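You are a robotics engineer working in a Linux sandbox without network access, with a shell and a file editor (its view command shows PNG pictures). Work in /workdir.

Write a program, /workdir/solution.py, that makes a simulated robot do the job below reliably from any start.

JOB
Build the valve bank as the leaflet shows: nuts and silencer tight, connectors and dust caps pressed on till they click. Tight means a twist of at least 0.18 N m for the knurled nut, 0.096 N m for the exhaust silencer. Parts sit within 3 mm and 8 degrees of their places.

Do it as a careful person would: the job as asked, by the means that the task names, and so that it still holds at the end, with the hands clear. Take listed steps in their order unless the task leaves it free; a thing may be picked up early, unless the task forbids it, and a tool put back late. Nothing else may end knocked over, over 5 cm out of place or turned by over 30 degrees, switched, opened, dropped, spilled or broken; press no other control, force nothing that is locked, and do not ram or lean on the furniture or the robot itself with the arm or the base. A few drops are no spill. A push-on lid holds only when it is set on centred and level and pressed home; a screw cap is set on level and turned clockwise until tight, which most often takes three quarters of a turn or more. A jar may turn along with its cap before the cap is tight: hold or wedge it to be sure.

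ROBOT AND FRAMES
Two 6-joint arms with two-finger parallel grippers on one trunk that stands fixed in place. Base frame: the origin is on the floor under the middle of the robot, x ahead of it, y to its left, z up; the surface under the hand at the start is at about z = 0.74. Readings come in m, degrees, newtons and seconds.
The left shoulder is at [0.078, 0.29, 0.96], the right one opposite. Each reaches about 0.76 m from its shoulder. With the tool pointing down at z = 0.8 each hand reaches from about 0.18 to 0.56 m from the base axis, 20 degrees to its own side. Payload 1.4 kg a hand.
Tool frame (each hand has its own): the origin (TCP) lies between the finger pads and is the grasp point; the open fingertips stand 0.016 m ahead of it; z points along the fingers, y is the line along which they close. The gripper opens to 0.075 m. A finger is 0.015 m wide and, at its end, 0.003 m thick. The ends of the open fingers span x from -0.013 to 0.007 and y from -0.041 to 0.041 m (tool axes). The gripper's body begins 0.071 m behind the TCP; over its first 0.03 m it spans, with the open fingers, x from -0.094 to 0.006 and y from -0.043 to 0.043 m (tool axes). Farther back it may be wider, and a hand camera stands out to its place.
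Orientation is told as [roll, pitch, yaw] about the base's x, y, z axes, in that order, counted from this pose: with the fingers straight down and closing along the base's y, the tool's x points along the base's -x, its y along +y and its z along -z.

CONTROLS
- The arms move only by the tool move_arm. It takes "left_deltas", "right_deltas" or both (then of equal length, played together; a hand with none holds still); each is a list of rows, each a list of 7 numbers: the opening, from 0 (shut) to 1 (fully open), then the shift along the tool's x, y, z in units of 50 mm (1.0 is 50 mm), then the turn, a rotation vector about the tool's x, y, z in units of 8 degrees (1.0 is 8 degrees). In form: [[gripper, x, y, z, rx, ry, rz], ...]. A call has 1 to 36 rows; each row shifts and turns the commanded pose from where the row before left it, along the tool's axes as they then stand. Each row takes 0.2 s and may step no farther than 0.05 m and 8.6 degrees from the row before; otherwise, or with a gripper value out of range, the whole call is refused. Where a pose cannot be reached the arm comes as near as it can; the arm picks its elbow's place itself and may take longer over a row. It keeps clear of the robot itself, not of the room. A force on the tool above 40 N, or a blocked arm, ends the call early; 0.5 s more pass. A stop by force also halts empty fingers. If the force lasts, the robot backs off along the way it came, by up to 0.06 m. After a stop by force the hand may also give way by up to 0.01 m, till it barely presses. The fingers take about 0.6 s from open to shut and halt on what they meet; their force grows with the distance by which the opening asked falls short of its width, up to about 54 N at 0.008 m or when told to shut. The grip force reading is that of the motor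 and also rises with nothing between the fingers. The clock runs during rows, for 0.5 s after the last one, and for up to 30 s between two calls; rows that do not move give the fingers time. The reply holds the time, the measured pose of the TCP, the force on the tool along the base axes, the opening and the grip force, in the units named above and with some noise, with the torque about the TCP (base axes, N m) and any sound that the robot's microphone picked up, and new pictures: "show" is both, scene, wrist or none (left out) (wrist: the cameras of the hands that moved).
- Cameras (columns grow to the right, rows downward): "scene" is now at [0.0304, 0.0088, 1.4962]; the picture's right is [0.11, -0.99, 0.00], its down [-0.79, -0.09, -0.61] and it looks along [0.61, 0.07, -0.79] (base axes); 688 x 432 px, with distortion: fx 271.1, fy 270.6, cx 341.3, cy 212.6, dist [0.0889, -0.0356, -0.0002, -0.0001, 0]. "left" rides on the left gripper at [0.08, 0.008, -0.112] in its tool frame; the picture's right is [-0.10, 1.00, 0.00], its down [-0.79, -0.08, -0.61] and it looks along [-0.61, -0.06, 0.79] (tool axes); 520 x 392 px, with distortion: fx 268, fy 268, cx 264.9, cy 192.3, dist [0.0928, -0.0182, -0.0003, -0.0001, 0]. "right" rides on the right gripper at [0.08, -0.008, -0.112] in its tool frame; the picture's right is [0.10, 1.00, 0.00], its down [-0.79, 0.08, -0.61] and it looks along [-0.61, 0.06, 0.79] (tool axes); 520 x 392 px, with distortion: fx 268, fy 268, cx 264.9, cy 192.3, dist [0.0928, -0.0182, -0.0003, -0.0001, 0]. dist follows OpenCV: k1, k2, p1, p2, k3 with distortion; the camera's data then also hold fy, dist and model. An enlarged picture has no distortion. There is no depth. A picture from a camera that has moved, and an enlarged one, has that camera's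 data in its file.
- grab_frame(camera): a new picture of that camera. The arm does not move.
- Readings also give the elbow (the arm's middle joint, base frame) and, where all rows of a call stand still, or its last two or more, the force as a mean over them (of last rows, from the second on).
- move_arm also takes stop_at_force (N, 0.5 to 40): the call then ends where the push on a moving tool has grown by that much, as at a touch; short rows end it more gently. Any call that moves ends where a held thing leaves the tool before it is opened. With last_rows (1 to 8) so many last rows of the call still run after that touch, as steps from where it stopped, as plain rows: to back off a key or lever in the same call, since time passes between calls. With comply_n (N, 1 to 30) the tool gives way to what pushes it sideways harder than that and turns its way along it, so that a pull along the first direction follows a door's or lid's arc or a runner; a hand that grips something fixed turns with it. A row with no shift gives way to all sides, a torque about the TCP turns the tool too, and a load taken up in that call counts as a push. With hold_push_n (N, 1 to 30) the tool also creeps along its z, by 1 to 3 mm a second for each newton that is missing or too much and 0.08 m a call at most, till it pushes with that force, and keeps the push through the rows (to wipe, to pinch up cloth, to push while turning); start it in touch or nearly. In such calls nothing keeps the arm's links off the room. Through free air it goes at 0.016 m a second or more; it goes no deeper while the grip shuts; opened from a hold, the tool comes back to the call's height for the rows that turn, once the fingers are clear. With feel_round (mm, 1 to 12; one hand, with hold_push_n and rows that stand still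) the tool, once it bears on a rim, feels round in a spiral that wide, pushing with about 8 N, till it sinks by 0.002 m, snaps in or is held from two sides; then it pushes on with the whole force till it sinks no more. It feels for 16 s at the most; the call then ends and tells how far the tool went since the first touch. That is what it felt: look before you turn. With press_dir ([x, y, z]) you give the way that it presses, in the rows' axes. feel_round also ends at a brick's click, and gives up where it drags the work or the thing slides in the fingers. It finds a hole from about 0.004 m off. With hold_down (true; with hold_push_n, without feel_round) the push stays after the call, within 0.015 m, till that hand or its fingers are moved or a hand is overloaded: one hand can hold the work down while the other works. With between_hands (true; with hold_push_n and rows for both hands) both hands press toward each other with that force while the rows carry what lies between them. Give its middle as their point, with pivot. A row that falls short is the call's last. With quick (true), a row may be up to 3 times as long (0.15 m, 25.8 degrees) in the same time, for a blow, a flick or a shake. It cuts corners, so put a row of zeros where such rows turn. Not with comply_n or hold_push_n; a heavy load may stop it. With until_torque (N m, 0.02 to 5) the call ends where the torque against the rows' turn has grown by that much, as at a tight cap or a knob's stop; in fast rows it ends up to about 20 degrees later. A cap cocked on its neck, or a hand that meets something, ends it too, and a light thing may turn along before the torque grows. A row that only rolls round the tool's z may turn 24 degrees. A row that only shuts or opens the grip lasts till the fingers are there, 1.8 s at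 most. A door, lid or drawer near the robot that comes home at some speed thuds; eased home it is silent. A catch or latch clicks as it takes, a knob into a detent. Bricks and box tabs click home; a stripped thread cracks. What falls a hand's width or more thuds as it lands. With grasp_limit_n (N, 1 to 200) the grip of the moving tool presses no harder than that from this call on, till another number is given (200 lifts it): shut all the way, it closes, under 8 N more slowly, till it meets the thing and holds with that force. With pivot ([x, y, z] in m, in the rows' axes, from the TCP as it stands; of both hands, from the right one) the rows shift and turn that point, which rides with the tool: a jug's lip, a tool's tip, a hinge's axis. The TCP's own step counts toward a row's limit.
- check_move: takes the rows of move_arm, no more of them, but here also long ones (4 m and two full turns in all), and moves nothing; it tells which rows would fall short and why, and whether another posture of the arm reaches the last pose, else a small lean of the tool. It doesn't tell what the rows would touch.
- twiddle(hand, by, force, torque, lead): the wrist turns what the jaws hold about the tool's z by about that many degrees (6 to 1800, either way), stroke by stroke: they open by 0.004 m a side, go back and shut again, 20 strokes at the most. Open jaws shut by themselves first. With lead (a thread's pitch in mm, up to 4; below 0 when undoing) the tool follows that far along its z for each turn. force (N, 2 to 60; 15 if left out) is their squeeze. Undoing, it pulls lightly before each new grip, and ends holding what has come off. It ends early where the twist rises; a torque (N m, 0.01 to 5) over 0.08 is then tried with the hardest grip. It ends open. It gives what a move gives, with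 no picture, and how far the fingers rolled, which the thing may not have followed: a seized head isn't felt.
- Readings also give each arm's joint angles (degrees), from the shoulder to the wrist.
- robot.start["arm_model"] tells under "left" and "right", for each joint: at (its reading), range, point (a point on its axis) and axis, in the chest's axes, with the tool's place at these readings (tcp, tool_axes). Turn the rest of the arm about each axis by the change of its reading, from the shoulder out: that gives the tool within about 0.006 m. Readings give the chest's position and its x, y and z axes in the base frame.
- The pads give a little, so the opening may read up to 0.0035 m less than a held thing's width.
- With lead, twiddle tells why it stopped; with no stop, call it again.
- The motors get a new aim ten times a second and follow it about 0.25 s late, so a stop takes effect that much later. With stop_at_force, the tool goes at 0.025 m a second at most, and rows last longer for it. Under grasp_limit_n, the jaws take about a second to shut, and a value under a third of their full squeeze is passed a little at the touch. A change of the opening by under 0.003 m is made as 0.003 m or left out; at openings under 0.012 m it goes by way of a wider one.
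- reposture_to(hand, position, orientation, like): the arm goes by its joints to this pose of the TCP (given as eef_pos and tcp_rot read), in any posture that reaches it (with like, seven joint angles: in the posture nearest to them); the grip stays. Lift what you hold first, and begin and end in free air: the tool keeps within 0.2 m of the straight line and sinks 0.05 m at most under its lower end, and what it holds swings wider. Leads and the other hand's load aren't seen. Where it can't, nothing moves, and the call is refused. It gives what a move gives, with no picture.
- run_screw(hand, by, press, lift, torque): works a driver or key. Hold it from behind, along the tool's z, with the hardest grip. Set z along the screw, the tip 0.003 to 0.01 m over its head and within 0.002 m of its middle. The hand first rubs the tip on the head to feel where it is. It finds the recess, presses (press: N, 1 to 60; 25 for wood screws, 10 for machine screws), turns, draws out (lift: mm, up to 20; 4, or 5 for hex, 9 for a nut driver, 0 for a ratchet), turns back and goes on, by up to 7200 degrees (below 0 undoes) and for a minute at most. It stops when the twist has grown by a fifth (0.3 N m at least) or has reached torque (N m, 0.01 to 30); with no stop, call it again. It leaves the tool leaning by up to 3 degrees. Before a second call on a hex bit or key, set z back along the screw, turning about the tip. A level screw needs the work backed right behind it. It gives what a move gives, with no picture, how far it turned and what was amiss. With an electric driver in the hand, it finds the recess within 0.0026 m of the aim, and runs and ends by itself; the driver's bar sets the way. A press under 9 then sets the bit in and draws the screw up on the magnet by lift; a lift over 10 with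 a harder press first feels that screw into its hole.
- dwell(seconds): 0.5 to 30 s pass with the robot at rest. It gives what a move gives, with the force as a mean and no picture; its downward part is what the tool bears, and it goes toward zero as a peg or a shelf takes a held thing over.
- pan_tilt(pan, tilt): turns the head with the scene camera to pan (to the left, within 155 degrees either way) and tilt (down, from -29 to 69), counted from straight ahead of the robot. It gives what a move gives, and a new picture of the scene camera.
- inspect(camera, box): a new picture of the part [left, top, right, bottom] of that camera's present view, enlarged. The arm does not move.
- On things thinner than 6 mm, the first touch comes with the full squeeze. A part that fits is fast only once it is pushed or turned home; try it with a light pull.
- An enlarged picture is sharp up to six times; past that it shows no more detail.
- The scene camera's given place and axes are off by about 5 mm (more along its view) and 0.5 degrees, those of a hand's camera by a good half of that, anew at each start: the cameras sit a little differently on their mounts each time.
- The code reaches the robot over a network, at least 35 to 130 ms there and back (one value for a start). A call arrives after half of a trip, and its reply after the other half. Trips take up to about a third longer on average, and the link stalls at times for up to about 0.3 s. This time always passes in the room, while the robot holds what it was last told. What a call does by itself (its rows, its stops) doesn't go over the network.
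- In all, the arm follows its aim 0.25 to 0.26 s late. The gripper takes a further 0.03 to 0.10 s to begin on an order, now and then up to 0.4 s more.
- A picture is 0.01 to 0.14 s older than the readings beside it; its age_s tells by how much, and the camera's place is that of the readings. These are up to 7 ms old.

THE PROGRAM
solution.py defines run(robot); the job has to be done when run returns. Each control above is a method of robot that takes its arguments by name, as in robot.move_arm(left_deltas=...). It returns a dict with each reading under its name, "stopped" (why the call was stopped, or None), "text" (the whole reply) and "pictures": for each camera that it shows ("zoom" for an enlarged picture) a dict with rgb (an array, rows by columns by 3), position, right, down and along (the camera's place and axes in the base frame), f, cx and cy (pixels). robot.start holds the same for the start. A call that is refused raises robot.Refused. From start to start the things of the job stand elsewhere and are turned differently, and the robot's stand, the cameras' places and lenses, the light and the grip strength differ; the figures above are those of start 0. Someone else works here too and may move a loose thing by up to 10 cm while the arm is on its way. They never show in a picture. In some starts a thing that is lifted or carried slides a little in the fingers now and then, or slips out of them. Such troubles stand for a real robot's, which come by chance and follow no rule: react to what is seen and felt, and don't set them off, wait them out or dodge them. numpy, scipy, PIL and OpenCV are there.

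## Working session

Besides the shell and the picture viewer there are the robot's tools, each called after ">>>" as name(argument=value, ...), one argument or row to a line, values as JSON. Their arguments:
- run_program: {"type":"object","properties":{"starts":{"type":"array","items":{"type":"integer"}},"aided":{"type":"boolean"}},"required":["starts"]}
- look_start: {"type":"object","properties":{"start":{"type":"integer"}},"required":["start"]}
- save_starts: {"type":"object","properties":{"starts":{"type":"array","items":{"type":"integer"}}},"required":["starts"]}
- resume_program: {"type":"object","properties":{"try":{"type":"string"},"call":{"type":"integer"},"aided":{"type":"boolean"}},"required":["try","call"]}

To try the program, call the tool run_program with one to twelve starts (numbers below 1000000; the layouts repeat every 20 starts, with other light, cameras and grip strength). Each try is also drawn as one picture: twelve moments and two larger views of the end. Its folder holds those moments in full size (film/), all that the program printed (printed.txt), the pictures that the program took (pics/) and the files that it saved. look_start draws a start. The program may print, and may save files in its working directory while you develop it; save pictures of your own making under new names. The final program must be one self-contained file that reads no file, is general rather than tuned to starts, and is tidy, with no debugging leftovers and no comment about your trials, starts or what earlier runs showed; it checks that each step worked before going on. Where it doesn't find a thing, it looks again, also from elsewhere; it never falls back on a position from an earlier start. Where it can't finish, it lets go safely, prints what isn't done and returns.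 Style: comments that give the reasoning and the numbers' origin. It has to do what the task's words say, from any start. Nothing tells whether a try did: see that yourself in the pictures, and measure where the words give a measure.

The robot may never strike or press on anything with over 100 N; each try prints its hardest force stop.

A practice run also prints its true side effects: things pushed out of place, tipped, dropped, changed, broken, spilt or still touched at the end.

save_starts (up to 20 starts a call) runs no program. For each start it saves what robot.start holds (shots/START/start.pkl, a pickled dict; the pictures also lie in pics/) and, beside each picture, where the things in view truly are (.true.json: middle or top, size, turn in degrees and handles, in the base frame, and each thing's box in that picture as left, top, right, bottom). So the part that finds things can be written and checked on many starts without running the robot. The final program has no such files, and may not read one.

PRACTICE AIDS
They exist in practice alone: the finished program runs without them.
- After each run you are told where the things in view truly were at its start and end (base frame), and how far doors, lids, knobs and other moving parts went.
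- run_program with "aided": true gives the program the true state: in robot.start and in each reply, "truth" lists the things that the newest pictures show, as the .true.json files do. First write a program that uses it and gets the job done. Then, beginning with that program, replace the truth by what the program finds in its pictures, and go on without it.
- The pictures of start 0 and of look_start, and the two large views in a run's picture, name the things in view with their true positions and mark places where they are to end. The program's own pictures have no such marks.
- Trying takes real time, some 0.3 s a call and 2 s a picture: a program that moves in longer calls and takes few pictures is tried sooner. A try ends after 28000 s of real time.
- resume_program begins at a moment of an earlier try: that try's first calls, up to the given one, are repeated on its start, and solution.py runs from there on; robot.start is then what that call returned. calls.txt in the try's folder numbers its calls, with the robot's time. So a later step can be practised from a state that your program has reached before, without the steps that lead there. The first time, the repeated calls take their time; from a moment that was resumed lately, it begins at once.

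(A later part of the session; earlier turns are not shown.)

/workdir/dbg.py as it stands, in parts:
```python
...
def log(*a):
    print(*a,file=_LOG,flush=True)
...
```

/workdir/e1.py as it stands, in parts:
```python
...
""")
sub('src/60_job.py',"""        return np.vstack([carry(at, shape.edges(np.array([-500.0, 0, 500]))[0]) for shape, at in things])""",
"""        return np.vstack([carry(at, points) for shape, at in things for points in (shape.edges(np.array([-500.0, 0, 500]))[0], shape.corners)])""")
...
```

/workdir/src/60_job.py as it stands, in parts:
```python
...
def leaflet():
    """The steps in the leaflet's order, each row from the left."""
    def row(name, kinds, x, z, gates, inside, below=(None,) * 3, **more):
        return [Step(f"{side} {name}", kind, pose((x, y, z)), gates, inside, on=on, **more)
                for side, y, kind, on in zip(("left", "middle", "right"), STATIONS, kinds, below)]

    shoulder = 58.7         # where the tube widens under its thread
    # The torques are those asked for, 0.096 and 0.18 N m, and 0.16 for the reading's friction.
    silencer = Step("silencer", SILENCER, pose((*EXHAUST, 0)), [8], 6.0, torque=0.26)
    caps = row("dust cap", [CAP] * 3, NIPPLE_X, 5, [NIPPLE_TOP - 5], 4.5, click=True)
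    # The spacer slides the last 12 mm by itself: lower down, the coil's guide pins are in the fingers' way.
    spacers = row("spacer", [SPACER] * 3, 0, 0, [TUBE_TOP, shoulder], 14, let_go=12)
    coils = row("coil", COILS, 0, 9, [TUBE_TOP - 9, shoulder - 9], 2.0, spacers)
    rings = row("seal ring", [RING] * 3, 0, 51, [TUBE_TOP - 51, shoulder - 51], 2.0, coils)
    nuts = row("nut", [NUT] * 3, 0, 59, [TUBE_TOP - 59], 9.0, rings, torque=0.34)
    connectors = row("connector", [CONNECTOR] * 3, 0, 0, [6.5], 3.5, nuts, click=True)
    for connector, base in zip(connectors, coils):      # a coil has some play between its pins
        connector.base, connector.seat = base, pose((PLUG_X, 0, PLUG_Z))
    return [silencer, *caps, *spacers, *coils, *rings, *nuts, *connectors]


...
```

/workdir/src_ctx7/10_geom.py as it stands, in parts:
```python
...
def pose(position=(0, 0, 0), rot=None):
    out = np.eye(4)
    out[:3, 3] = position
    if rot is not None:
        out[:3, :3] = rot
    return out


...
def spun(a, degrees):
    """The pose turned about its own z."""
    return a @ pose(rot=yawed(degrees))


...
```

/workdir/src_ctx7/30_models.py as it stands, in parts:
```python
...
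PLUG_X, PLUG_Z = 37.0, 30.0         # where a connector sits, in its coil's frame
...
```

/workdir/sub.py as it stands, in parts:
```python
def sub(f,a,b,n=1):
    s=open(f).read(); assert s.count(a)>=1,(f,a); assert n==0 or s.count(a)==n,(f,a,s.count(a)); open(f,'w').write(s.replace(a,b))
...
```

>>> run_program(
  starts=[123,130,131,132,133,134],
)

```text
start 123: the program ran to its end; ended at 2119 s after 1442 calls; force stops 0; side effects: none; picture: runs/030_start123/film.png
truly, at the start (base frame, m): steel spacer middle [0.502, 0.357, 0.752], turned -99.0 degrees; seal ring middle [0.561, 0.347, 0.752], turned -99.0 degrees; solenoid coil middle [0.652, 0.332, 0.77], turned -99.0 degrees; steel spacer middle [0.49, 0.286, 0.752], turned -99.0 degrees; seal ring middle [0.549, 0.276, 0.752], turned -99.0 degrees; solenoid coil middle [0.64, 0.261, 0.77], turned -99.0 degrees; steel spacer middle [0.479, 0.215, 0.752], turned -99.0 degrees; seal ring middle [0.538, 0.205, 0.752], turned -99.0 degrees; solenoid coil middle [0.629, 0.19, 0.77], turned -99.0 degrees; knurled nut middle [0.398, -0.239, 0.754], turned -103.0 degrees; valve connector middle [0.462, -0.254, 0.763], turned -103.0 degrees; dust cap middle [0.339, -0.226, 0.755], turned -103.0 degrees; knurled nut middle [0.381, -0.31, 0.754], turned -103.0 degrees; valve connector middle [0.446, -0.325, 0.763], turned -103.0 degrees; dust cap middle [0.323, -0.296, 0.755], turned -103.0 degrees; knurled nut middle [0.365, -0.38, 0.754], turned -103.0 degrees
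truly, at the end (base frame, m): steel spacer middle [0.495, -0.082, 0.782], turned -114.0 degrees; seal ring middle [0.494, -0.082, 0.833], turned -125.0 degrees; solenoid coil middle [0.512, 0.062, 0.809], turned -91.0 degrees; steel spacer middle [0.495, -0.01, 0.782], turned -160.0 degrees; seal ring middle [0.495, -0.01, 0.833], turned -101.0 degrees; solenoid coil middle [0.511, -0.01, 0.809], turned -91.0 degrees; steel spacer middle [0.495, 0.062, 0.782], turned -149.0 degrees; solenoid coil middle [0.512, -0.082, 0.809], turned -91.0 degrees; knurled nut middle [0.495, -0.082, 0.843], turned -73.0 degrees; valve connector middle [0.538, -0.082, 0.832], turned -91.0 degrees; dust cap middle [0.458, 0.062, 0.79], turned -113.0 degrees; knurled nut middle [0.495, -0.01, 0.843], turned -64.0 degrees; valve connector middle [0.538, -0.01, 0.832], turned -90.0 degrees; dust cap middle [0.458, -0.01, 0.79], turned -113.0 degrees; knurled nut middle [0.495, 0.062, 0.843], turned -53.0 degrees; valve connector middle [0.539, 0.062, 0.832], turned -90.0 degrees
undone []

start 130: the program ran to its end; ended at 2074 s after 1488 calls; force stops 0; side effects: none; picture: runs/030_start130/film.png
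truly, at the start (base frame, m): steel spacer middle [0.414, 0.329, 0.752], turned -64.0 degrees; seal ring middle [0.468, 0.356, 0.752], turned -64.0 degrees; solenoid coil middle [0.55, 0.396, 0.77], turned -64.0 degrees; steel spacer middle [0.445, 0.265, 0.752], turned -64.0 degrees; seal ring middle [0.499, 0.291, 0.752], turned -64.0 degrees; solenoid coil middle [0.582, 0.331, 0.77], turned -64.0 degrees; steel spacer middle [0.477, 0.2, 0.752], turned -64.0 degrees; seal ring middle [0.531, 0.226, 0.752], turned -64.0 degrees; solenoid coil middle [0.613, 0.267, 0.77], turned -64.0 degrees; knurled nut middle [0.535, -0.288, 0.754], turned -83.0 degrees; valve connector middle [0.601, -0.28, 0.763], turned -83.0 degrees; dust cap middle [0.475, -0.295, 0.755], turned -83.0 degrees; knurled nut middle [0.543, -0.359, 0.754], turned -83.0 degrees; valve connector middle [0.609, -0.351, 0.763], turned -83.0 degrees; dust cap middle [0.484, -0.366, 0.755], turned -83.0 degrees; knurled nut middle [0.552, -0.431, 0.754], turned -83.0 degrees
truly, at the end (base frame, m): steel spacer middle [0.495, 0.062, 0.782], turned -127.0 degrees; solenoid coil middle [0.512, 0.062, 0.809], turned -90.0 degrees; steel spacer middle [0.495, -0.01, 0.782], turned -126.0 degrees; seal ring middle [0.495, -0.01, 0.833], turned -72.0 degrees; solenoid coil middle [0.512, -0.01, 0.809], turned -91.0 degrees; steel spacer middle [0.495, -0.082, 0.782], turned -116.0 degrees; seal ring middle [0.495, -0.082, 0.833], turned -66.0 degrees; solenoid coil middle [0.512, -0.083, 0.809], turned -91.0 degrees; knurled nut middle [0.495, 0.062, 0.843], turned -42.0 degrees; valve connector middle [0.538, 0.062, 0.832], turned -90.0 degrees; dust cap middle [0.458, 0.062, 0.79], turned -82.0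 degrees; knurled nut middle [0.495, -0.082, 0.843], turned -38.0 degrees; valve connector middle [0.538, -0.01, 0.832], turned -91.0 degrees; dust cap middle [0.458, -0.01, 0.79], turned -72.0 degrees; knurled nut middle [0.495, -0.01, 0.843], turned -39.0 degrees; valve connector middle [0.539, -0.083, 0.832], turned -91.0 degrees
middle nut: stopped in row 6 (right hand): the held thing left the tool; the commanded pose is now the measured one
undone []

start 131: the program ran to its end; ended at 2061 s after 1443 calls; force stops 0; side effects: none; picture: runs/030_start131/film.png
truly, at the start (base frame, m): steel spacer middle [0.417, 0.33, 0.752], turned -81.0 degrees; seal ring middle [0.477, 0.34, 0.752], turned -81.0 degrees; solenoid coil middle [0.567, 0.355, 0.77], turned -81.0 degrees; steel spacer middle [0.429, 0.259, 0.752], turned -81.0 degrees; seal ring middle [0.488, 0.269, 0.752], turned -81.0 degrees; solenoid coil middle [0.579, 0.284, 0.77], turned -81.0 degrees; steel spacer middle [0.441, 0.188, 0.752], turned -81.0 degrees; seal ring middle [0.5, 0.198, 0.752], turned -81.0 degrees; solenoid coil middle [0.591, 0.213, 0.77], turned -81.0 degrees; knurled nut middle [0.492, -0.299, 0.754], turned -87.0 degrees; valve connector middle [0.558, -0.295, 0.763], turned -87.0 degrees; dust cap middle [0.432, -0.303, 0.755], turned -87.0 degrees; knurled nut middle [0.496, -0.371, 0.754], turned -87.0 degrees; valve connector middle [0.562, -0.367, 0.763], turned -87.0 degrees; dust cap middle [0.436, -0.375, 0.755], turned -87.0 degrees; knurled nut middle [0.5, -0.443, 0.754], turned -87.0 degrees
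truly, at the end (base frame, m): steel spacer middle [0.495, 0.062, 0.782], turned -123.0 degrees; seal ring middle [0.495, 0.062, 0.833], turned -93.0 degrees; solenoid coil middle [0.512, 0.062, 0.809], turned -91.0 degrees; steel spacer middle [0.495, -0.01, 0.782], turned -129.0 degrees; seal ring middle [0.495, -0.01, 0.833], turned -81.0 degrees; solenoid coil middle [0.512, -0.01, 0.809], turned -91.0 degrees; steel spacer middle [0.495, -0.082, 0.782], turned -71.0 degrees; seal ring middle [0.495, -0.082, 0.833], turned -69.0 degrees; solenoid coil middle [0.512, -0.082, 0.809], turned -91.0 degrees; knurled nut middle [0.495, 0.062, 0.843], turned -47.0 degrees; valve connector middle [0.538, 0.062, 0.832], turned -91.0 degrees; dust cap middle [0.458, 0.062, 0.79], turned -87.0 degrees; knurled nut middle [0.495, -0.01, 0.843], turned -39.0 degrees; valve connector middle [0.538, -0.01, 0.832], turned -90.0 degrees; dust cap middle [0.458, -0.01, 0.79], turned -76.0 degrees; knurled nut middle [0.495, -0.082, 0.843], turned -31.0 degrees
undone []

start 132: the program ran to its end; ended at 2159 s after 1498 calls; force stops 0; side effects: none; picture: runs/030_start132/film.png
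truly, at the start (base frame, m): steel spacer middle [0.436, 0.374, 0.752], turned -93.0 degrees; seal ring middle [0.496, 0.37, 0.752], turned -93.0 degrees; solenoid coil middle [0.588, 0.365, 0.77], turned -93.0 degrees; steel spacer middle [0.432, 0.302, 0.752], turned -93.0 degrees; seal ring middle [0.492, 0.299, 0.752], turned -93.0 degrees; solenoid coil middle [0.584, 0.293, 0.77], turned -93.0 degrees; steel spacer middle [0.428, 0.23, 0.752], turned -93.0 degrees; seal ring middle [0.488, 0.227, 0.752], turned -93.0 degrees; solenoid coil middle [0.58, 0.221, 0.77], turned -93.0 degrees; knurled nut middle [0.465, -0.346, 0.754], turned -57.0 degrees; valve connector middle [0.521, -0.309, 0.763], turned -57.0 degrees; dust cap middle [0.415, -0.378, 0.755], turned -57.0 degrees; knurled nut middle [0.505, -0.406, 0.754], turned -57.0 degrees; valve connector middle [0.56, -0.37, 0.763], turned -57.0 degrees; dust cap middle [0.454, -0.439, 0.755], turned -57.0 degrees; knurled nut middle [0.544, -0.466, 0.754], turned -57.0 degrees
truly, at the end (base frame, m): steel spacer middle [0.495, -0.082, 0.782], turned -165.0 degrees; seal ring middle [0.495, -0.082, 0.833], turned -107.0 degrees; solenoid coil middle [0.512, 0.061, 0.809], turned -93.0 degrees; steel spacer middle [0.495, -0.01, 0.782], turned -153.0 degrees; seal ring middle [0.495, -0.01, 0.833], turned -100.0 degrees; solenoid coil middle [0.512, -0.01, 0.809], turned -91.0 degrees; steel spacer middle [0.495, 0.062, 0.782], turned -140.0 degrees; solenoid coil middle [0.512, -0.083, 0.809], turned -93.0 degrees; knurled nut middle [0.495, 0.062, 0.843], turned -7.0 degrees; valve connector middle [0.538, 0.059, 0.832], turned -94.0 degrees; dust cap middle [0.458, -0.082, 0.79], turned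 -23.0 degrees; knurled nut middle [0.495, -0.01, 0.843], turned -9.0 degrees; valve connector middle [0.538, -0.011, 0.832], turned -91.0 degrees; dust cap middle [0.458, 0.062, 0.79], turned -35.0 degrees; knurled nut middle [0.495, -0.082, 0.843], turned 0.0 degrees; valve connector middle [0.538, -0.084, 0.832], turned -93.0 degrees
left dust cap: the dust cap is not where it was
right spacer: stopped in row 5 (left hand): the held thing left the tool; the commanded pose is now the measured one
undone []

start 133: the program ran to its end; ended at 2037 s after 1441 calls; force stops 0; side effects: none; picture: runs/030_start133/film.png
truly, at the start (base frame, m): steel spacer middle [0.37, 0.368, 0.752], turned -94.0 degrees; seal ring middle [0.43, 0.363, 0.752], turned -94.0 degrees; solenoid coil middle [0.522, 0.357, 0.77], turned -94.0 degrees; steel spacer middle [0.365, 0.296, 0.752], turned -94.0 degrees; seal ring middle [0.425, 0.292, 0.752], turned -94.0 degrees; solenoid coil middle [0.516, 0.285, 0.77], turned -94.0 degrees; steel spacer middle [0.359, 0.224, 0.752], turned -94.0 degrees; seal ring middle [0.419, 0.22, 0.752], turned -94.0 degrees; solenoid coil middle [0.511, 0.213, 0.77], turned -94.0 degrees; knurled nut middle [0.53, -0.279, 0.754], turned -111.0 degrees; valve connector middle [0.592, -0.303, 0.763], turned -111.0 degrees; dust cap middle [0.474, -0.258, 0.755], turned -111.0 degrees; knurled nut middle [0.504, -0.347, 0.754], turned -111.0 degrees; valve connector middle [0.566, -0.37, 0.763], turned -111.0 degrees; dust cap middle [0.448, -0.325, 0.755], turned -111.0 degrees; knurled nut middle [0.479, -0.414, 0.754], turned -111.0 degrees
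truly, at the end (base frame, m): steel spacer middle [0.495, -0.082, 0.782], turned -163.0 degrees; seal ring middle [0.495, -0.082, 0.833], turned -106.0 degrees; solenoid coil middle [0.512, 0.061, 0.809], turned -92.0 degrees; steel spacer middle [0.495, 0.062, 0.782], turned -155.0 degrees; seal ring middle [0.495, 0.062, 0.833], turned -104.0 degrees; solenoid coil middle [0.512, -0.01, 0.809], turned -92.0 degrees; steel spacer middle [0.495, -0.01, 0.782], turned -146.0 degrees; seal ring middle [0.495, -0.01, 0.833], turned -97.0 degrees; solenoid coil middle [0.511, -0.082, 0.809], turned -91.0 degrees; knurled nut middle [0.495, -0.082, 0.843], turned -69.0 degrees; valve connector middle [0.538, -0.082, 0.832], turned -90.0 degrees; dust cap middle [0.458, -0.082, 0.79], turned -119.0 degrees; knurled nut middle [0.495, -0.01, 0.843], turned -74.0 degrees; valve connector middle [0.538, -0.011, 0.832], turned -92.0 degrees; dust cap middle [0.458, -0.01, 0.79], turned -111.0 degrees; knurled nut middle [0.495, 0.062, 0.843], turned -67.0 degrees
undone []

start 134: the program ran to its end; ended at 1934 s after 1404 calls; force stops 0; side effects: none; picture: runs/030_start134/film.png
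truly, at the start (base frame, m): steel spacer middle [0.384, 0.351, 0.752], turned -96.0 degrees; seal ring middle [0.444, 0.345, 0.752], turned -96.0 degrees; solenoid coil middle [0.535, 0.335, 0.77], turned -96.0 degrees; steel spacer middle [0.376, 0.28, 0.752], turned -96.0 degrees; seal ring middle [0.436, 0.273, 0.752], turned -96.0 degrees; solenoid coil middle [0.527, 0.263, 0.77], turned -96.0 degrees; steel spacer middle [0.368, 0.208, 0.752], turned -96.0 degrees; seal ring middle [0.428, 0.202, 0.752], turned -96.0 degrees; solenoid coil middle [0.52, 0.191, 0.77], turned -96.0 degrees; knurled nut middle [0.432, -0.286, 0.754], turned -79.0 degrees; valve connector middle [0.497, -0.273, 0.763], turned -79.0 degrees; dust cap middle [0.373, -0.298, 0.755], turned -79.0 degrees; knurled nut middle [0.447, -0.357, 0.754], turned -79.0 degrees; valve connector middle [0.512, -0.343, 0.763], turned -79.0 degrees; dust cap middle [0.388, -0.368, 0.755], turned -79.0 degrees; knurled nut middle [0.461, -0.427, 0.754], turned -79.0 degrees
truly, at the end (base frame, m): steel spacer middle [0.495, -0.01, 0.782], turned -171.0 degrees; seal ring middle [0.495, -0.082, 0.833], turned -113.0 degrees; solenoid coil middle [0.512, 0.062, 0.809], turned -92.0 degrees; steel spacer middle [0.495, -0.082, 0.782], turned -157.0 degrees; seal ring middle [0.495, -0.01, 0.833], turned -98.0 degrees; solenoid coil middle [0.512, -0.01, 0.809], turned -90.0 degrees; steel spacer middle [0.495, 0.062, 0.782], turned -126.0 degrees; seal ring middle [0.495, 0.062, 0.833], turned -68.0 degrees; solenoid coil middle [0.512, -0.082, 0.809], turned -91.0 degrees; knurled nut middle [0.495, 0.062, 0.843], turned -41.0 degrees; valve connector middle [0.538, 0.061, 0.832], turned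 -91.0 degrees; dust cap middle [0.458, 0.062, 0.79], turned -78.0 degrees; knurled nut middle [0.495, -0.01, 0.843], turned -31.0 degrees; valve connector middle [0.538, -0.01, 0.832], turned -90.0 degrees; dust cap middle [0.458, -0.01, 0.79], turned -68.0 degrees; knurled nut middle [0.495, -0.082, 0.843], turned -20.0 degrees
undone []
```

```bash
cd /workdir; for r in runs/030_start1*; do echo $r; for s in left middle right; do grep -E "fitted p[0-9]+ $s (coil|connector)" $r/log.txt | awk '{printf "%s:%s ", substr($4,1,4), $NF}'; echo; done; done
```

```text
runs/030_start123
coil:0.3 coil:-1.1 coil:-0.6 conn:0.1 
coil:-0.2 coil:-1.1 coil:-0.8 conn:0.3 
coil:-0.3 coil:-0.7 coil:-1.0 conn:0.2 
runs/030_start130
coil:-0.1 coil:-1.3 coil:-0.7 conn:0.9 
coil:-0.2 coil:-1.3 coil:-0.8 conn:0.1 
coil:-0.2 coil:-1.3 coil:-1.4 conn:0.2 
runs/030_start131
coil:-0.1 coil:-0.8 coil:-1.0 conn:-0.3 
coil:-0.1 coil:-1.0 coil:-0.7 conn:0.1 
coil:-0.1 coil:-1.1 coil:-1.1 conn:0.8 
runs/030_start132
coil:-1.1 coil:-3.2 coil:-3.4 conn:-0.2 
coil:-0.1 coil:-1.1 coil:-1.1 conn:0.2 
coil:0.0 coil:-3.3 coil:-3.3 conn:0.3 
runs/030_start133
coil:-0.5 coil:-2.2 coil:-2.5 conn:0.5 
coil:-0.3 coil:-2.1 coil:-1.8 conn:-0.4 
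coil:0.1 coil:-0.2 coil:-0.7 conn:0.4 
runs/030_start134
coil:-0.4 coil:-2.1 coil:-1.9 conn:0.5 
coil:0.0 coil:-0.5 coil:-0.4 conn:-0.1 
coil:-0.3 coil:-1.0 coil:-1.4 conn:0.1 
```

View /workdir/runs/030_start132/film.png

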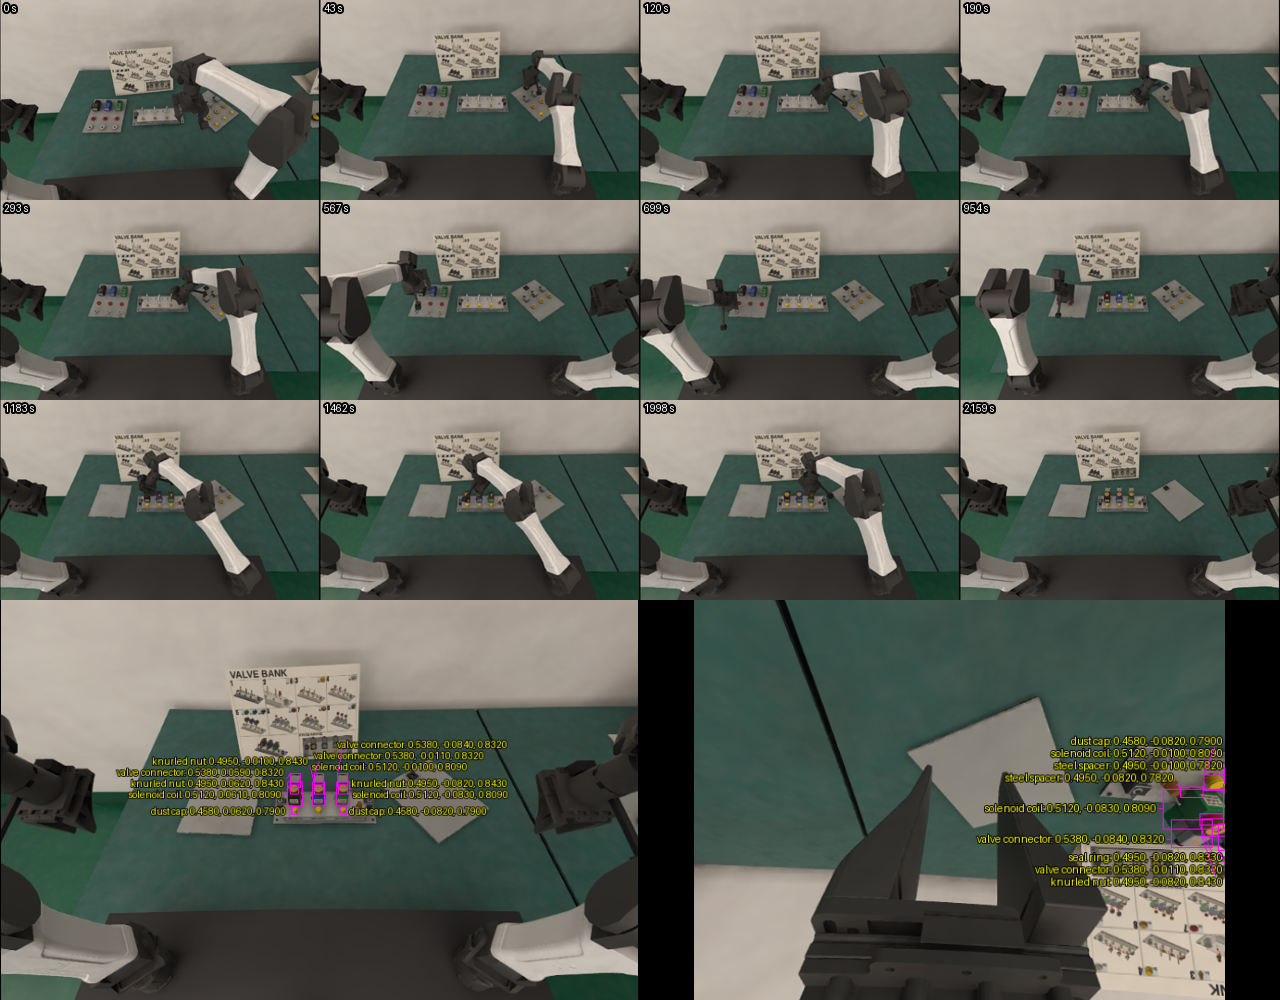

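```bash
cd /workdir; for a in "132 right" "132 left" "132 middle" "133 left" "133 right"; do set -- $a; echo "== $a"; sed -n "/==== $2 nut/,/==== .* \(nut\|connector\)/p" runs/030_start$1/log.txt | grep -E "^     [-0-9]+ " | tail -9 | cut -c1-110; done
```

```text
== 132 right
     40 [0.7  0.87 0.88] raw 0.05 twist -0.02 [8.5 3.8 3.6] w 25.2 False
     25 [0.49 0.49 0.32] raw 0.06 twist -0.01 [-0.4  0.1 -0.2] w 25.2 False
     10 [ 0.74 -0.24 -0.11] raw 0.03 twist -0.04 [-1.6 -1.1  1.1] w 25.2 False
     -5 [ 0.91 -0.81 -0.04] raw 0.05 twist -0.02 [-2.9 -1.7  0.5] w 25.2 False
     -20 [ 1.23 -0.4   0.53] raw 0.19 twist 0.12 [9.1 3.6 3.6] w 25.2 False
     -35 [ 0.63 -0.07 -0.06] raw 0.19 twist 0.12 [ 0.6 -0.6  2.4] w 24.4 False
     -50 [ 0.49 -1.03 -0.49] raw 0.24 twist 0.17 [-2.5 -1.2  1. ] w 24.8 False
     35 [1.12 0.24 0.73] raw 0.40 twist 0.33 [3.9 0.4 1.3] w 24.8 True
     32 [ 0.44 -0.25  0.47] raw 0.42 twist 0.35 [-0.5 -0.8  1.1] w 24.8 True
== 132 left
     -20 [-0.33  0.02 -4.42] raw 0.13 twist -0.01 [-7.7 -9.   0.2] w 24.8 False
     85 [-0.38  0.41  0.42] raw 0.17 twist 0.03 [8.7 3.8 4.8] w 24.4 False
     70 [-0.35  1.71  0.26] raw 0.09 twist -0.05 [7.7 4.1 3.3] w 24.4 False
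     55 [ 0.54  1.81 -0.08] raw 0.07 twist -0.07 [3.6 1.8 2.7] w 24.4 False
     40 [ 0.8   1.39 -0.25] raw 0.07 twist -0.07 [0.7 0.3 2.3] w 24.4 False
     25 [ 0.74  1.45 -0.19] raw 0.10 twist -0.04 [-2.3 -1.9 -0.4] w 24.4 False
     10 [0.98 1.3  0.13] raw 0.19 twist 0.05 [-1.5 -2.5  0.2] w 24.4 False
     -5 [-1.05  0.92 -0.25] raw 0.27 twist 0.13 [-3.  -3.7  0.1] w 25.2 False
     65 [0.39 0.82 0.08] raw 0.55 twist 0.41 [8.9 3.2 3.7] w 24.1 True
== 132 middle
     -5 [ 1.54 -0.47 -1.88] raw 0.05 twist -0.02 [0.1 0.1 4.1] w 24.8 False
     -20 [ 1.43 -0.62 -2.41] raw 0.04 twist -0.03 [-4.5 -4.4  0. ] w 24.8 False
     -35 [ 1.26 -0.74 -2.7 ] raw 0.08 twist 0.01 [-3.9 -3.4 -0.7] w 24.8 False
     -40 [ 1.13 -0.32 -2.81] raw 0.07 twist 0.00 [-3.3 -3.3  0. ] w 24.8 False
     85 [-1.16 -0.56 -0.68] raw 0.10 twist 0.03 [1.4 0.8 2. ] w 24.8 False
     70 [-0.26  0.59 -0.92] raw 0.29 twist 0.22 [5.8 1.9 2. ] w 24.4 False
     65 [1.03 0.16 0.46] raw 0.27 twist 0.20 [3.9 1.7 3.4] w 24.4 True
     62 [ 1.19 -0.01  0.17] raw 0.39 twist 0.32 [3.3 1.  2.7] w 24.4 True
     60 [ 2.06 -0.83  0.42] raw 0.55 twist 0.48 [6.4 4.  1.8] w 24.4 True
== 133 left
     58 [ 1.13 -0.36  0.09] raw 0.36 twist 0.25 [0.5 0.2 1.5] w 24.8 True
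     55 [ 0.92  0.19 -0.1 ] raw 0.43 twist 0.31 [-1.9 -2.9  2.1] w 24.8 True
     52 [ 0.97  0.55 -0.38] raw 0.23 twist 0.12 [-1.4 -0.8  1.5] w 24.8 True
     50 [1.08 0.86 0.01] raw 0.26 twist 0.14 [6.  3.4 2.1] w 24.8 True
     48 [ 0.99  0.6  -0.51] raw 0.18 twist 0.06 [1.1 2.2 1. ] w 24.8 True
     42 [ 0.68  0.98 -0.48] raw 0.14 twist 0.03 [1.9 1.2 1.6] w 24.5 True
     38 [ 1.13  0.82 -0.43] raw 0.25 twist 0.13 [ 1.1 -0.6  1.7] w 24.2 True
     35 [ 0.77  0.4  -0.81] raw 0.43 twist 0.31 [-5.8 -4.5  0.7] w 24.2 True
     32 [0.74 0.21 0.06] raw 0.61 twist 0.49 [6.2 4.4 2.4] w 24.5 True
== 133 right
     55 [ 0.05 -0.2  -1.48] raw 0.05 twist 0.00 [3.2 1.1 2.6] w 24.8 False
     40 [ 0.05 -0.09 -1.85] raw 0.03 twist -0.02 [-4.9 -1.8  1.1] w 24.8 False
     25 [-0.05  0.34 -1.97] raw 0.05 twist 0.00 [2.  1.1 1.3] w 24.8 False
     10 [-0.05  0.13 -2.36] raw 0.06 twist 0.01 [-1.9  0.4  1. ] w 24.8 False
     -5 [ 0.12  0.12 -2.86] raw 0.04 twist -0.01 [-4.6 -1.7  1.6] w 24.8 False
     -20 [ 0.08  0.51 -3.11] raw 0.09 twist 0.05 [-6.2 -3.3  0.2] w 24.8 False
     -35 [-1.17  1.72 -3.38] raw 0.26 twist 0.21 [-8.5 -4.4  0.1] w 25.1 False
     35 [ 0.86 -0.59  0.64] raw 0.35 twist 0.30 [ 0.1 -1.1  2.1] w 24.2 True
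     32 [ 0.9  -0.84  0.49] raw 0.42 twist 0.37 [-0.7 -1.1  1.4] w 24.2 True
```

```bash
cd /workdir; for r in runs/02[67]_start1*; do echo -n "$r: "; for s in left middle right; do grep -E "fitted p[0-9]+ $s (coil)" $r/log.txt | awk '{printf "%s ", $NF}'; echo -n " | "; done; echo; done
```

```text
runs/026_start120: 0.2 -1.1 -1.5  | -0.1 -0.7 -1.0  | -0.1 -1.4 -1.7 -1.5  | 
runs/026_start121: 0.3 -0.9 -1.1  | -0.0 -1.4 -1.3  | -1.2 -0.4 -0.6  | 
runs/026_start122: 0.1 -1.9 -1.5  | 0.1 -1.5 -1.7  | -0.3 -0.7 -0.8  | 
runs/026_start124: -0.0 -1.9 -1.4  | 0.0 -1.0 -0.4  | -0.4 -0.7 -0.8  | 
runs/027_start122: -0.1 -3.4 -3.7  | 0.4 -0.5 -0.6  | -0.3 -1.0 -1.2  | 
runs/027_start125: 0.2 -1.1 -1.2  | 0.4 -0.8 -0.4  | 0.1 -0.2 -0.6  | 
runs/027_start126: 0.4 -1.6 -1.9  | 0.2 -1.4 -1.5  | -0.2  | 
runs/027_start127: -0.0 -1.4 -1.0  | -0.0 -1.1 -0.8  | -0.1 -0.6 -0.7  | 
runs/027_start128: -0.7 -0.4 -2.3 -2.4  | -0.2 -1.3 -1.1  | -0.1 -0.7 -0.8  | 
runs/027_start129: 0.1 -1.7 -1.5  | 0.3 -0.6 -0.6  | -0.2 -0.7 -1.1  | 
```

```bash
cd /workdir; sed -n "/==== left nut/,/==== middle nut/p" runs/030_start133/log.txt | tail -42 | cut -c1-130
```

```text
  fitted p186 left nut 0.83 426 [0.16 0.03 0.75] slide 0.6 lean 0.1 yaw -20.4
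  settle [ 0.66  0.18 -1.71]
     85 [1.25 1.75 0.49] raw 0.11 twist -0.01 [4.9 2.1 4.2] w 24.5 False
     70 [1.76 1.68 0.62] raw 0.09 twist -0.02 [3.3 2.2 2.3] w 24.5 False
     55 [1.71 1.28 0.43] raw 0.06 twist -0.06 [2.4 1.  3.2] w 24.5 False
     40 [1.53 0.35 0.62] raw 0.10 twist -0.02 [ 4.   1.2 -0.8] w 24.5 False
     25 [ 1.57 -0.25  0.32] raw 0.10 twist -0.02 [-1.  -1.5  0.2] w 24.5 False
     10 [ 1.52 -0.65 -0.09] raw 0.11 twist -0.01 [-0.3 -1.2  1.3] w 24.5 False
     -5 [ 1.31 -0.59  0.09] raw 0.10 twist -0.02 [-1.3 -2.7  0.2] w 24.5 False
     -20 [ 0.68 -0.73  0.05] raw 0.15 twist 0.03 [-3.6 -5.4  1.3] w 24.5 False
  renew [ 0.26 -0.86 -1.44  0.03  0.17  0.1 ] [ 0.26 -0.96 -1.74  0.02  0.24  0.07]
  bank p187 True 0.73 855 [ 0.14 -0.43  0.27 -0.15  0.07 -0.07]
  fitted p188 left nut 0.81 426 [0.38 0.08 0.37] slide 0.8 lean 0.1 yaw -20.4
  settle [ 0.21  0.6  -0.16]
     85 [0.74 1.07 1.25] raw 0.05 twist -0.07 [3.1 1.9 3.3] w 24.5 False
     70 [0.94 1.15 0.64] raw 0.07 twist -0.05 [1.9 1.6 3.2] w 24.5 False
     55 [1.2  0.9  0.68] raw 0.06 twist -0.06 [3.6 2.7 1.9] w 24.5 False
     40 [0.81 0.19 0.17] raw 0.06 twist -0.06 [-2.9 -3.7  0.8] w 24.5 False
     25 [ 2.36 -1.6   0.03] raw 0.10 twist -0.01 [-6.1 -6.2  0.3] w 24.5 False
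     10 [ 1.04 -0.13  0.12] raw 0.10 twist -0.01 [-0.4 -2.2  0.7] w 24.5 False
     -5 [ 0.71 -0.24 -0.09] raw 0.09 twist -0.03 [-3.1 -3.6  0.9] w 24.5 False
     -20 [0.08 0.03 0.01] raw 0.27 twist 0.15 [-4.3 -7.9  0.2] w 24.5 False
  renew [ 0.31 -1.14 -2.41  0.    0.42  0.24] [ 0.31 -1.24 -2.51  0.    0.42  0.24]
  bank p189 True 0.6 1061 [ 0.09 -0.56  0.31 -0.32  0.03 -0.05]
  fitted p190 left nut 0.86 426 [ 0.53 -0.17  0.11] slide 0.3 lean 0.3 yaw -20.4
  settle [-0.11  0.68 -1.  ]
     65 [0.49 0.43 0.38] raw 0.31 twist 0.19 [4.  0.9 3.2] w 24.5 True
     62 [0.63 0.07 0.29] raw 0.41 twist 0.29 [2.5 1.2 2.6] w 24.5 True
     60 [ 0.66 -0.38 -0.09] raw 0.40 twist 0.29 [-3.5 -3.8  3.3] w 24.8 True
     58 [ 1.13 -0.36  0.09] raw 0.36 twist 0.25 [0.5 0.2 1.5] w 24.8 True
     55 [ 0.92  0.19 -0.1 ] raw 0.43 twist 0.31 [-1.9 -2.9  2.1] w 24.8 True
     52 [ 0.97  0.55 -0.38] raw 0.23 twist 0.12 [-1.4 -0.8  1.5] w 24.8 True
     50 [1.08 0.86 0.01] raw 0.26 twist 0.14 [6.  3.4 2.1] w 24.8 True
     48 [ 0.99  0.6  -0.51] raw 0.18 twist 0.06 [1.1 2.2 1. ] w 24.8 True
     42 [ 0.68  0.98 -0.48] raw 0.14 twist 0.03 [1.9 1.2 1.6] w 24.5 True
     38 [ 1.13  0.82 -0.43] raw 0.25 twist 0.13 [ 1.1 -0.6  1.7] w 24.2 True
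     35 [ 0.77  0.4  -0.81] raw 0.43 twist 0.31 [-5.8 -4.5  0.7] w 24.2 True
     32 [0.74 0.21 0.06] raw 0.61 twist 0.49 [6.2 4.4 2.4] w 24.5 True
  bank p191 True 0.61 1040 [ 0.34  1.14  0.69 -0.1  -0.09 -0.06]
  fitted p192 left nut 0.91 433 [ 0.17 -0.24  0.18] slide -0.3 lean 0.2 yaw 33.6
  fitted p193 left coil 0.73 631 [ 0.05 -0.06 -0.15] slide -0.1 lean 0.5 yaw -2.2
==== middle nut [933] 1244.0
```

```bash
cd /workdir; cat > t63.py <<'E'
import glob,re,sys
for r in sorted(glob.glob('/workdir/runs/02[67]_start1*')+glob.glob('/workdir/runs/03*_start*')):
    try: L=open(r+'/log.txt').read().split('==== ')
    except: continue
    for blk in L:
        name=blk.split('[')[0].strip()
        if not ('nut' in name or 'silencer' in name): continue
        rows=re.findall(r'\n     (-?\d+) \[(.*?)\] raw (\S+) twist (\S+) \[.*?\] w (\S+) (True|False)',blk)
        k=[i for i,x in enumerate(rows) if x[5]=='True']
        if not k: continue
        seq=rows[max(k[0]-2,0):]
        print(r[-3:],name[:5].ljust(5),' '.join(('%s%d'%('' if x[5]=='True' else '~',round(100*float(x[3])))) for x in seq))
E
python3 t63.py
```

```text
120 silen ~6 ~14 13 16 12 22 54
120 left  ~4 ~19 27 31 31 28 22 26 6 4 18 31 36
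120 middl ~-1 ~21 33 38
120 right ~5 ~16 22 29 34
121 silen ~11 ~29 47
121 left  ~5 ~24 16 30 40
121 middl ~11 ~14 21 26 24 16 11 10 14 20 26 54
121 right ~1 ~17 15 12 8 41
122 left  ~0 ~17 7 18 18 49
122 middl ~2 ~23 32 44
122 right ~9 ~20 35
124 silen ~1 ~19 12 19 20 20 38
124 left  ~12 ~16 27 32 34
124 middl ~6 ~33 -1 12 22 32 37
124 right ~0 ~15 21 20 11 7 7 26 37
122 silen ~12 ~15 43
122 left  ~2 ~16 4 13 9 24 32 11 23 26 18 17 10 4 10 17 19 40
122 middl ~11 ~18 21 35
122 right ~9 ~13 27 26 19 22 16 9 20 39
125 silen ~11 ~21 36
125 left  ~-2 ~28 27 32 34
125 middl ~0 ~18 13 13 2 29 28 29 38
125 right ~4 ~25 14 24 34
126 silen ~10 ~16 30
126 left  ~2 ~17 15 20 29 48
126 middl ~7 ~16 28 15 12 20 26 32 34 39
127 silen ~11 ~20 46
127 left  ~4 ~25 19 14 20 25 36
127 middl ~4 ~24 9 31 36
127 right ~9 ~21 31 44
128 silen ~9 ~20 21 53
128 left  ~9 ~19 23 22 22 13 6 1 20 23 40
128 middl ~3 ~15 22 32 36
128 right ~1 ~25 8 18 35
129 silen ~4 ~24 44
129 left  ~5 ~21 25 22 19 14 13 6 13 23 34
129 middl ~2 ~19 31 41
129 right ~8 ~19 14 25 32 37
123 silen ~10 ~14 13 38
123 left  ~13 ~13 9 6 4 20 36
123 middl ~0 ~16 30 37
123 right ~5 ~17 15 28 37
130 silen ~13 ~16 38
130 left  ~5 ~17 38
130 middl ~1 ~17 31 32 37
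130 right ~-14 ~17 -1 30 32 34 42
131 silen ~6 ~17 39
131 left  ~3 ~22 0 16 32 48
131 middl ~-3 ~24 24 33 44
131 right ~9 ~18 33 40
132 silen ~7 ~16 28
132 left  ~5 ~13 41
132 middl ~3 ~22 20 32 48
132 right ~12 ~17 33 35
133 silen ~12 ~15 27
133 left  ~-3 ~15 19 29 29 25 31 12 14 6 3 13 31 49
133 middl ~8 ~26 28 32 33 27 23 24 17 9 15 22 22 22 37
133 right ~5 ~21 30 37
134 silen ~10 ~14 23 53
134 left  ~5 ~21 25 29 53
134 middl ~12 ~25 47
134 right ~2 ~20 14 12 25 27 33 38
```

```bash
cd /workdir; python3 - <<'E'
from sub import *
f='src/60_job.py'
sub(f,'''    for connector, base in zip(connectors, coils):      # a coil has some play between its pins
        connector.base, connector.seat = base, pose((PLUG_X, 0, PLUG_Z))
''','''    # A coil has 4 degrees of play either way between its pins, which is 3 mm at its connector.
    # Its nut drags it clockwise as it tightens, so it is set on a third of the play the other way.
    for connector, base in zip(connectors, coils):
        base.seat = spun(base.seat, 1.5)
        connector.base, connector.seat = base, pose((PLUG_X, 0, PLUG_Z))
''')
E
python3 build.py dbg.py exp11.py; cat src/10_geom.py
```

```text
# ---------------------------------------------------------------- poses
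# Lengths are millimetres throughout; a pose is a 4 x 4 matrix.

UP = np.array([0.0, 0.0, 1.0])
TOOL_DOWN = np.diag([-1.0, 1.0, -1.0])      # tool axes at roll = pitch = yaw = 0


def unit(v):
    return v / np.linalg.norm(v, axis=-1, keepdims=True)


def turn(vector):
    """Rotation matrix of a rotation vector in radians."""
    return cv2.Rodrigues(np.asarray(vector, float))[0]


def turn_vector(rot):
    return Rotation.from_matrix(rot).as_rotvec()


def yawed(degrees):
    return turn(math.radians(degrees) * UP)


def pose(position=(0, 0, 0), rot=None):
    out = np.eye(4)
    out[:3, 3] = position
    if rot is not None:
        out[:3, :3] = rot
    return out


def inverse(a):
    return pose(-a[:3, :3].T @ a[:3, 3], a[:3, :3].T)


def carry(a, points):
    """Points of the frame a, told in a's parent frame."""
    return np.asarray(points, float) @ a[:3, :3].T + a[:3, 3]


def nudged(a, step, about=None):
    """The pose shifted by step[:3] and turned by step[3:] about a point (its origin by default)."""
    about = a[:3, 3] if about is None else np.asarray(about, float)
    rot = turn(step[3:])
    return pose(about + rot @ (a[:3, 3] - about) + step[:3], rot @ a[:3, :3])


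def raised(a, height):
    return pose(a[:3, 3] + height * UP, a[:3, :3])


def spun(a, degrees):
    """The pose turned about its own z."""
    return a @ pose(rot=yawed(degrees))


def gap(a, b):
    """The step that takes pose a to pose b."""
    return np.r_[b[:3, 3] - a[:3, 3], turn_vector(b[:3, :3] @ a[:3, :3].T)]


def tidy_rot(rot):
    u, _, v = np.linalg.svd(rot)
    return u @ v


def yaw_of(a):
    return math.degrees(math.atan2(a[1, 0] - a[0, 1], a[0, 0] + a[1, 1]))


def bearing(v):
    return math.degrees(math.atan2(v[1], v[0]))


def lean_of(a):
    """Degrees between the pose's z and the vertical."""
    return math.degrees(math.acos(np.clip(a[2, 2], -1, 1)))


def wrapped(degrees, period=360.0):
    return (degrees + period / 2) % period - period / 2
```

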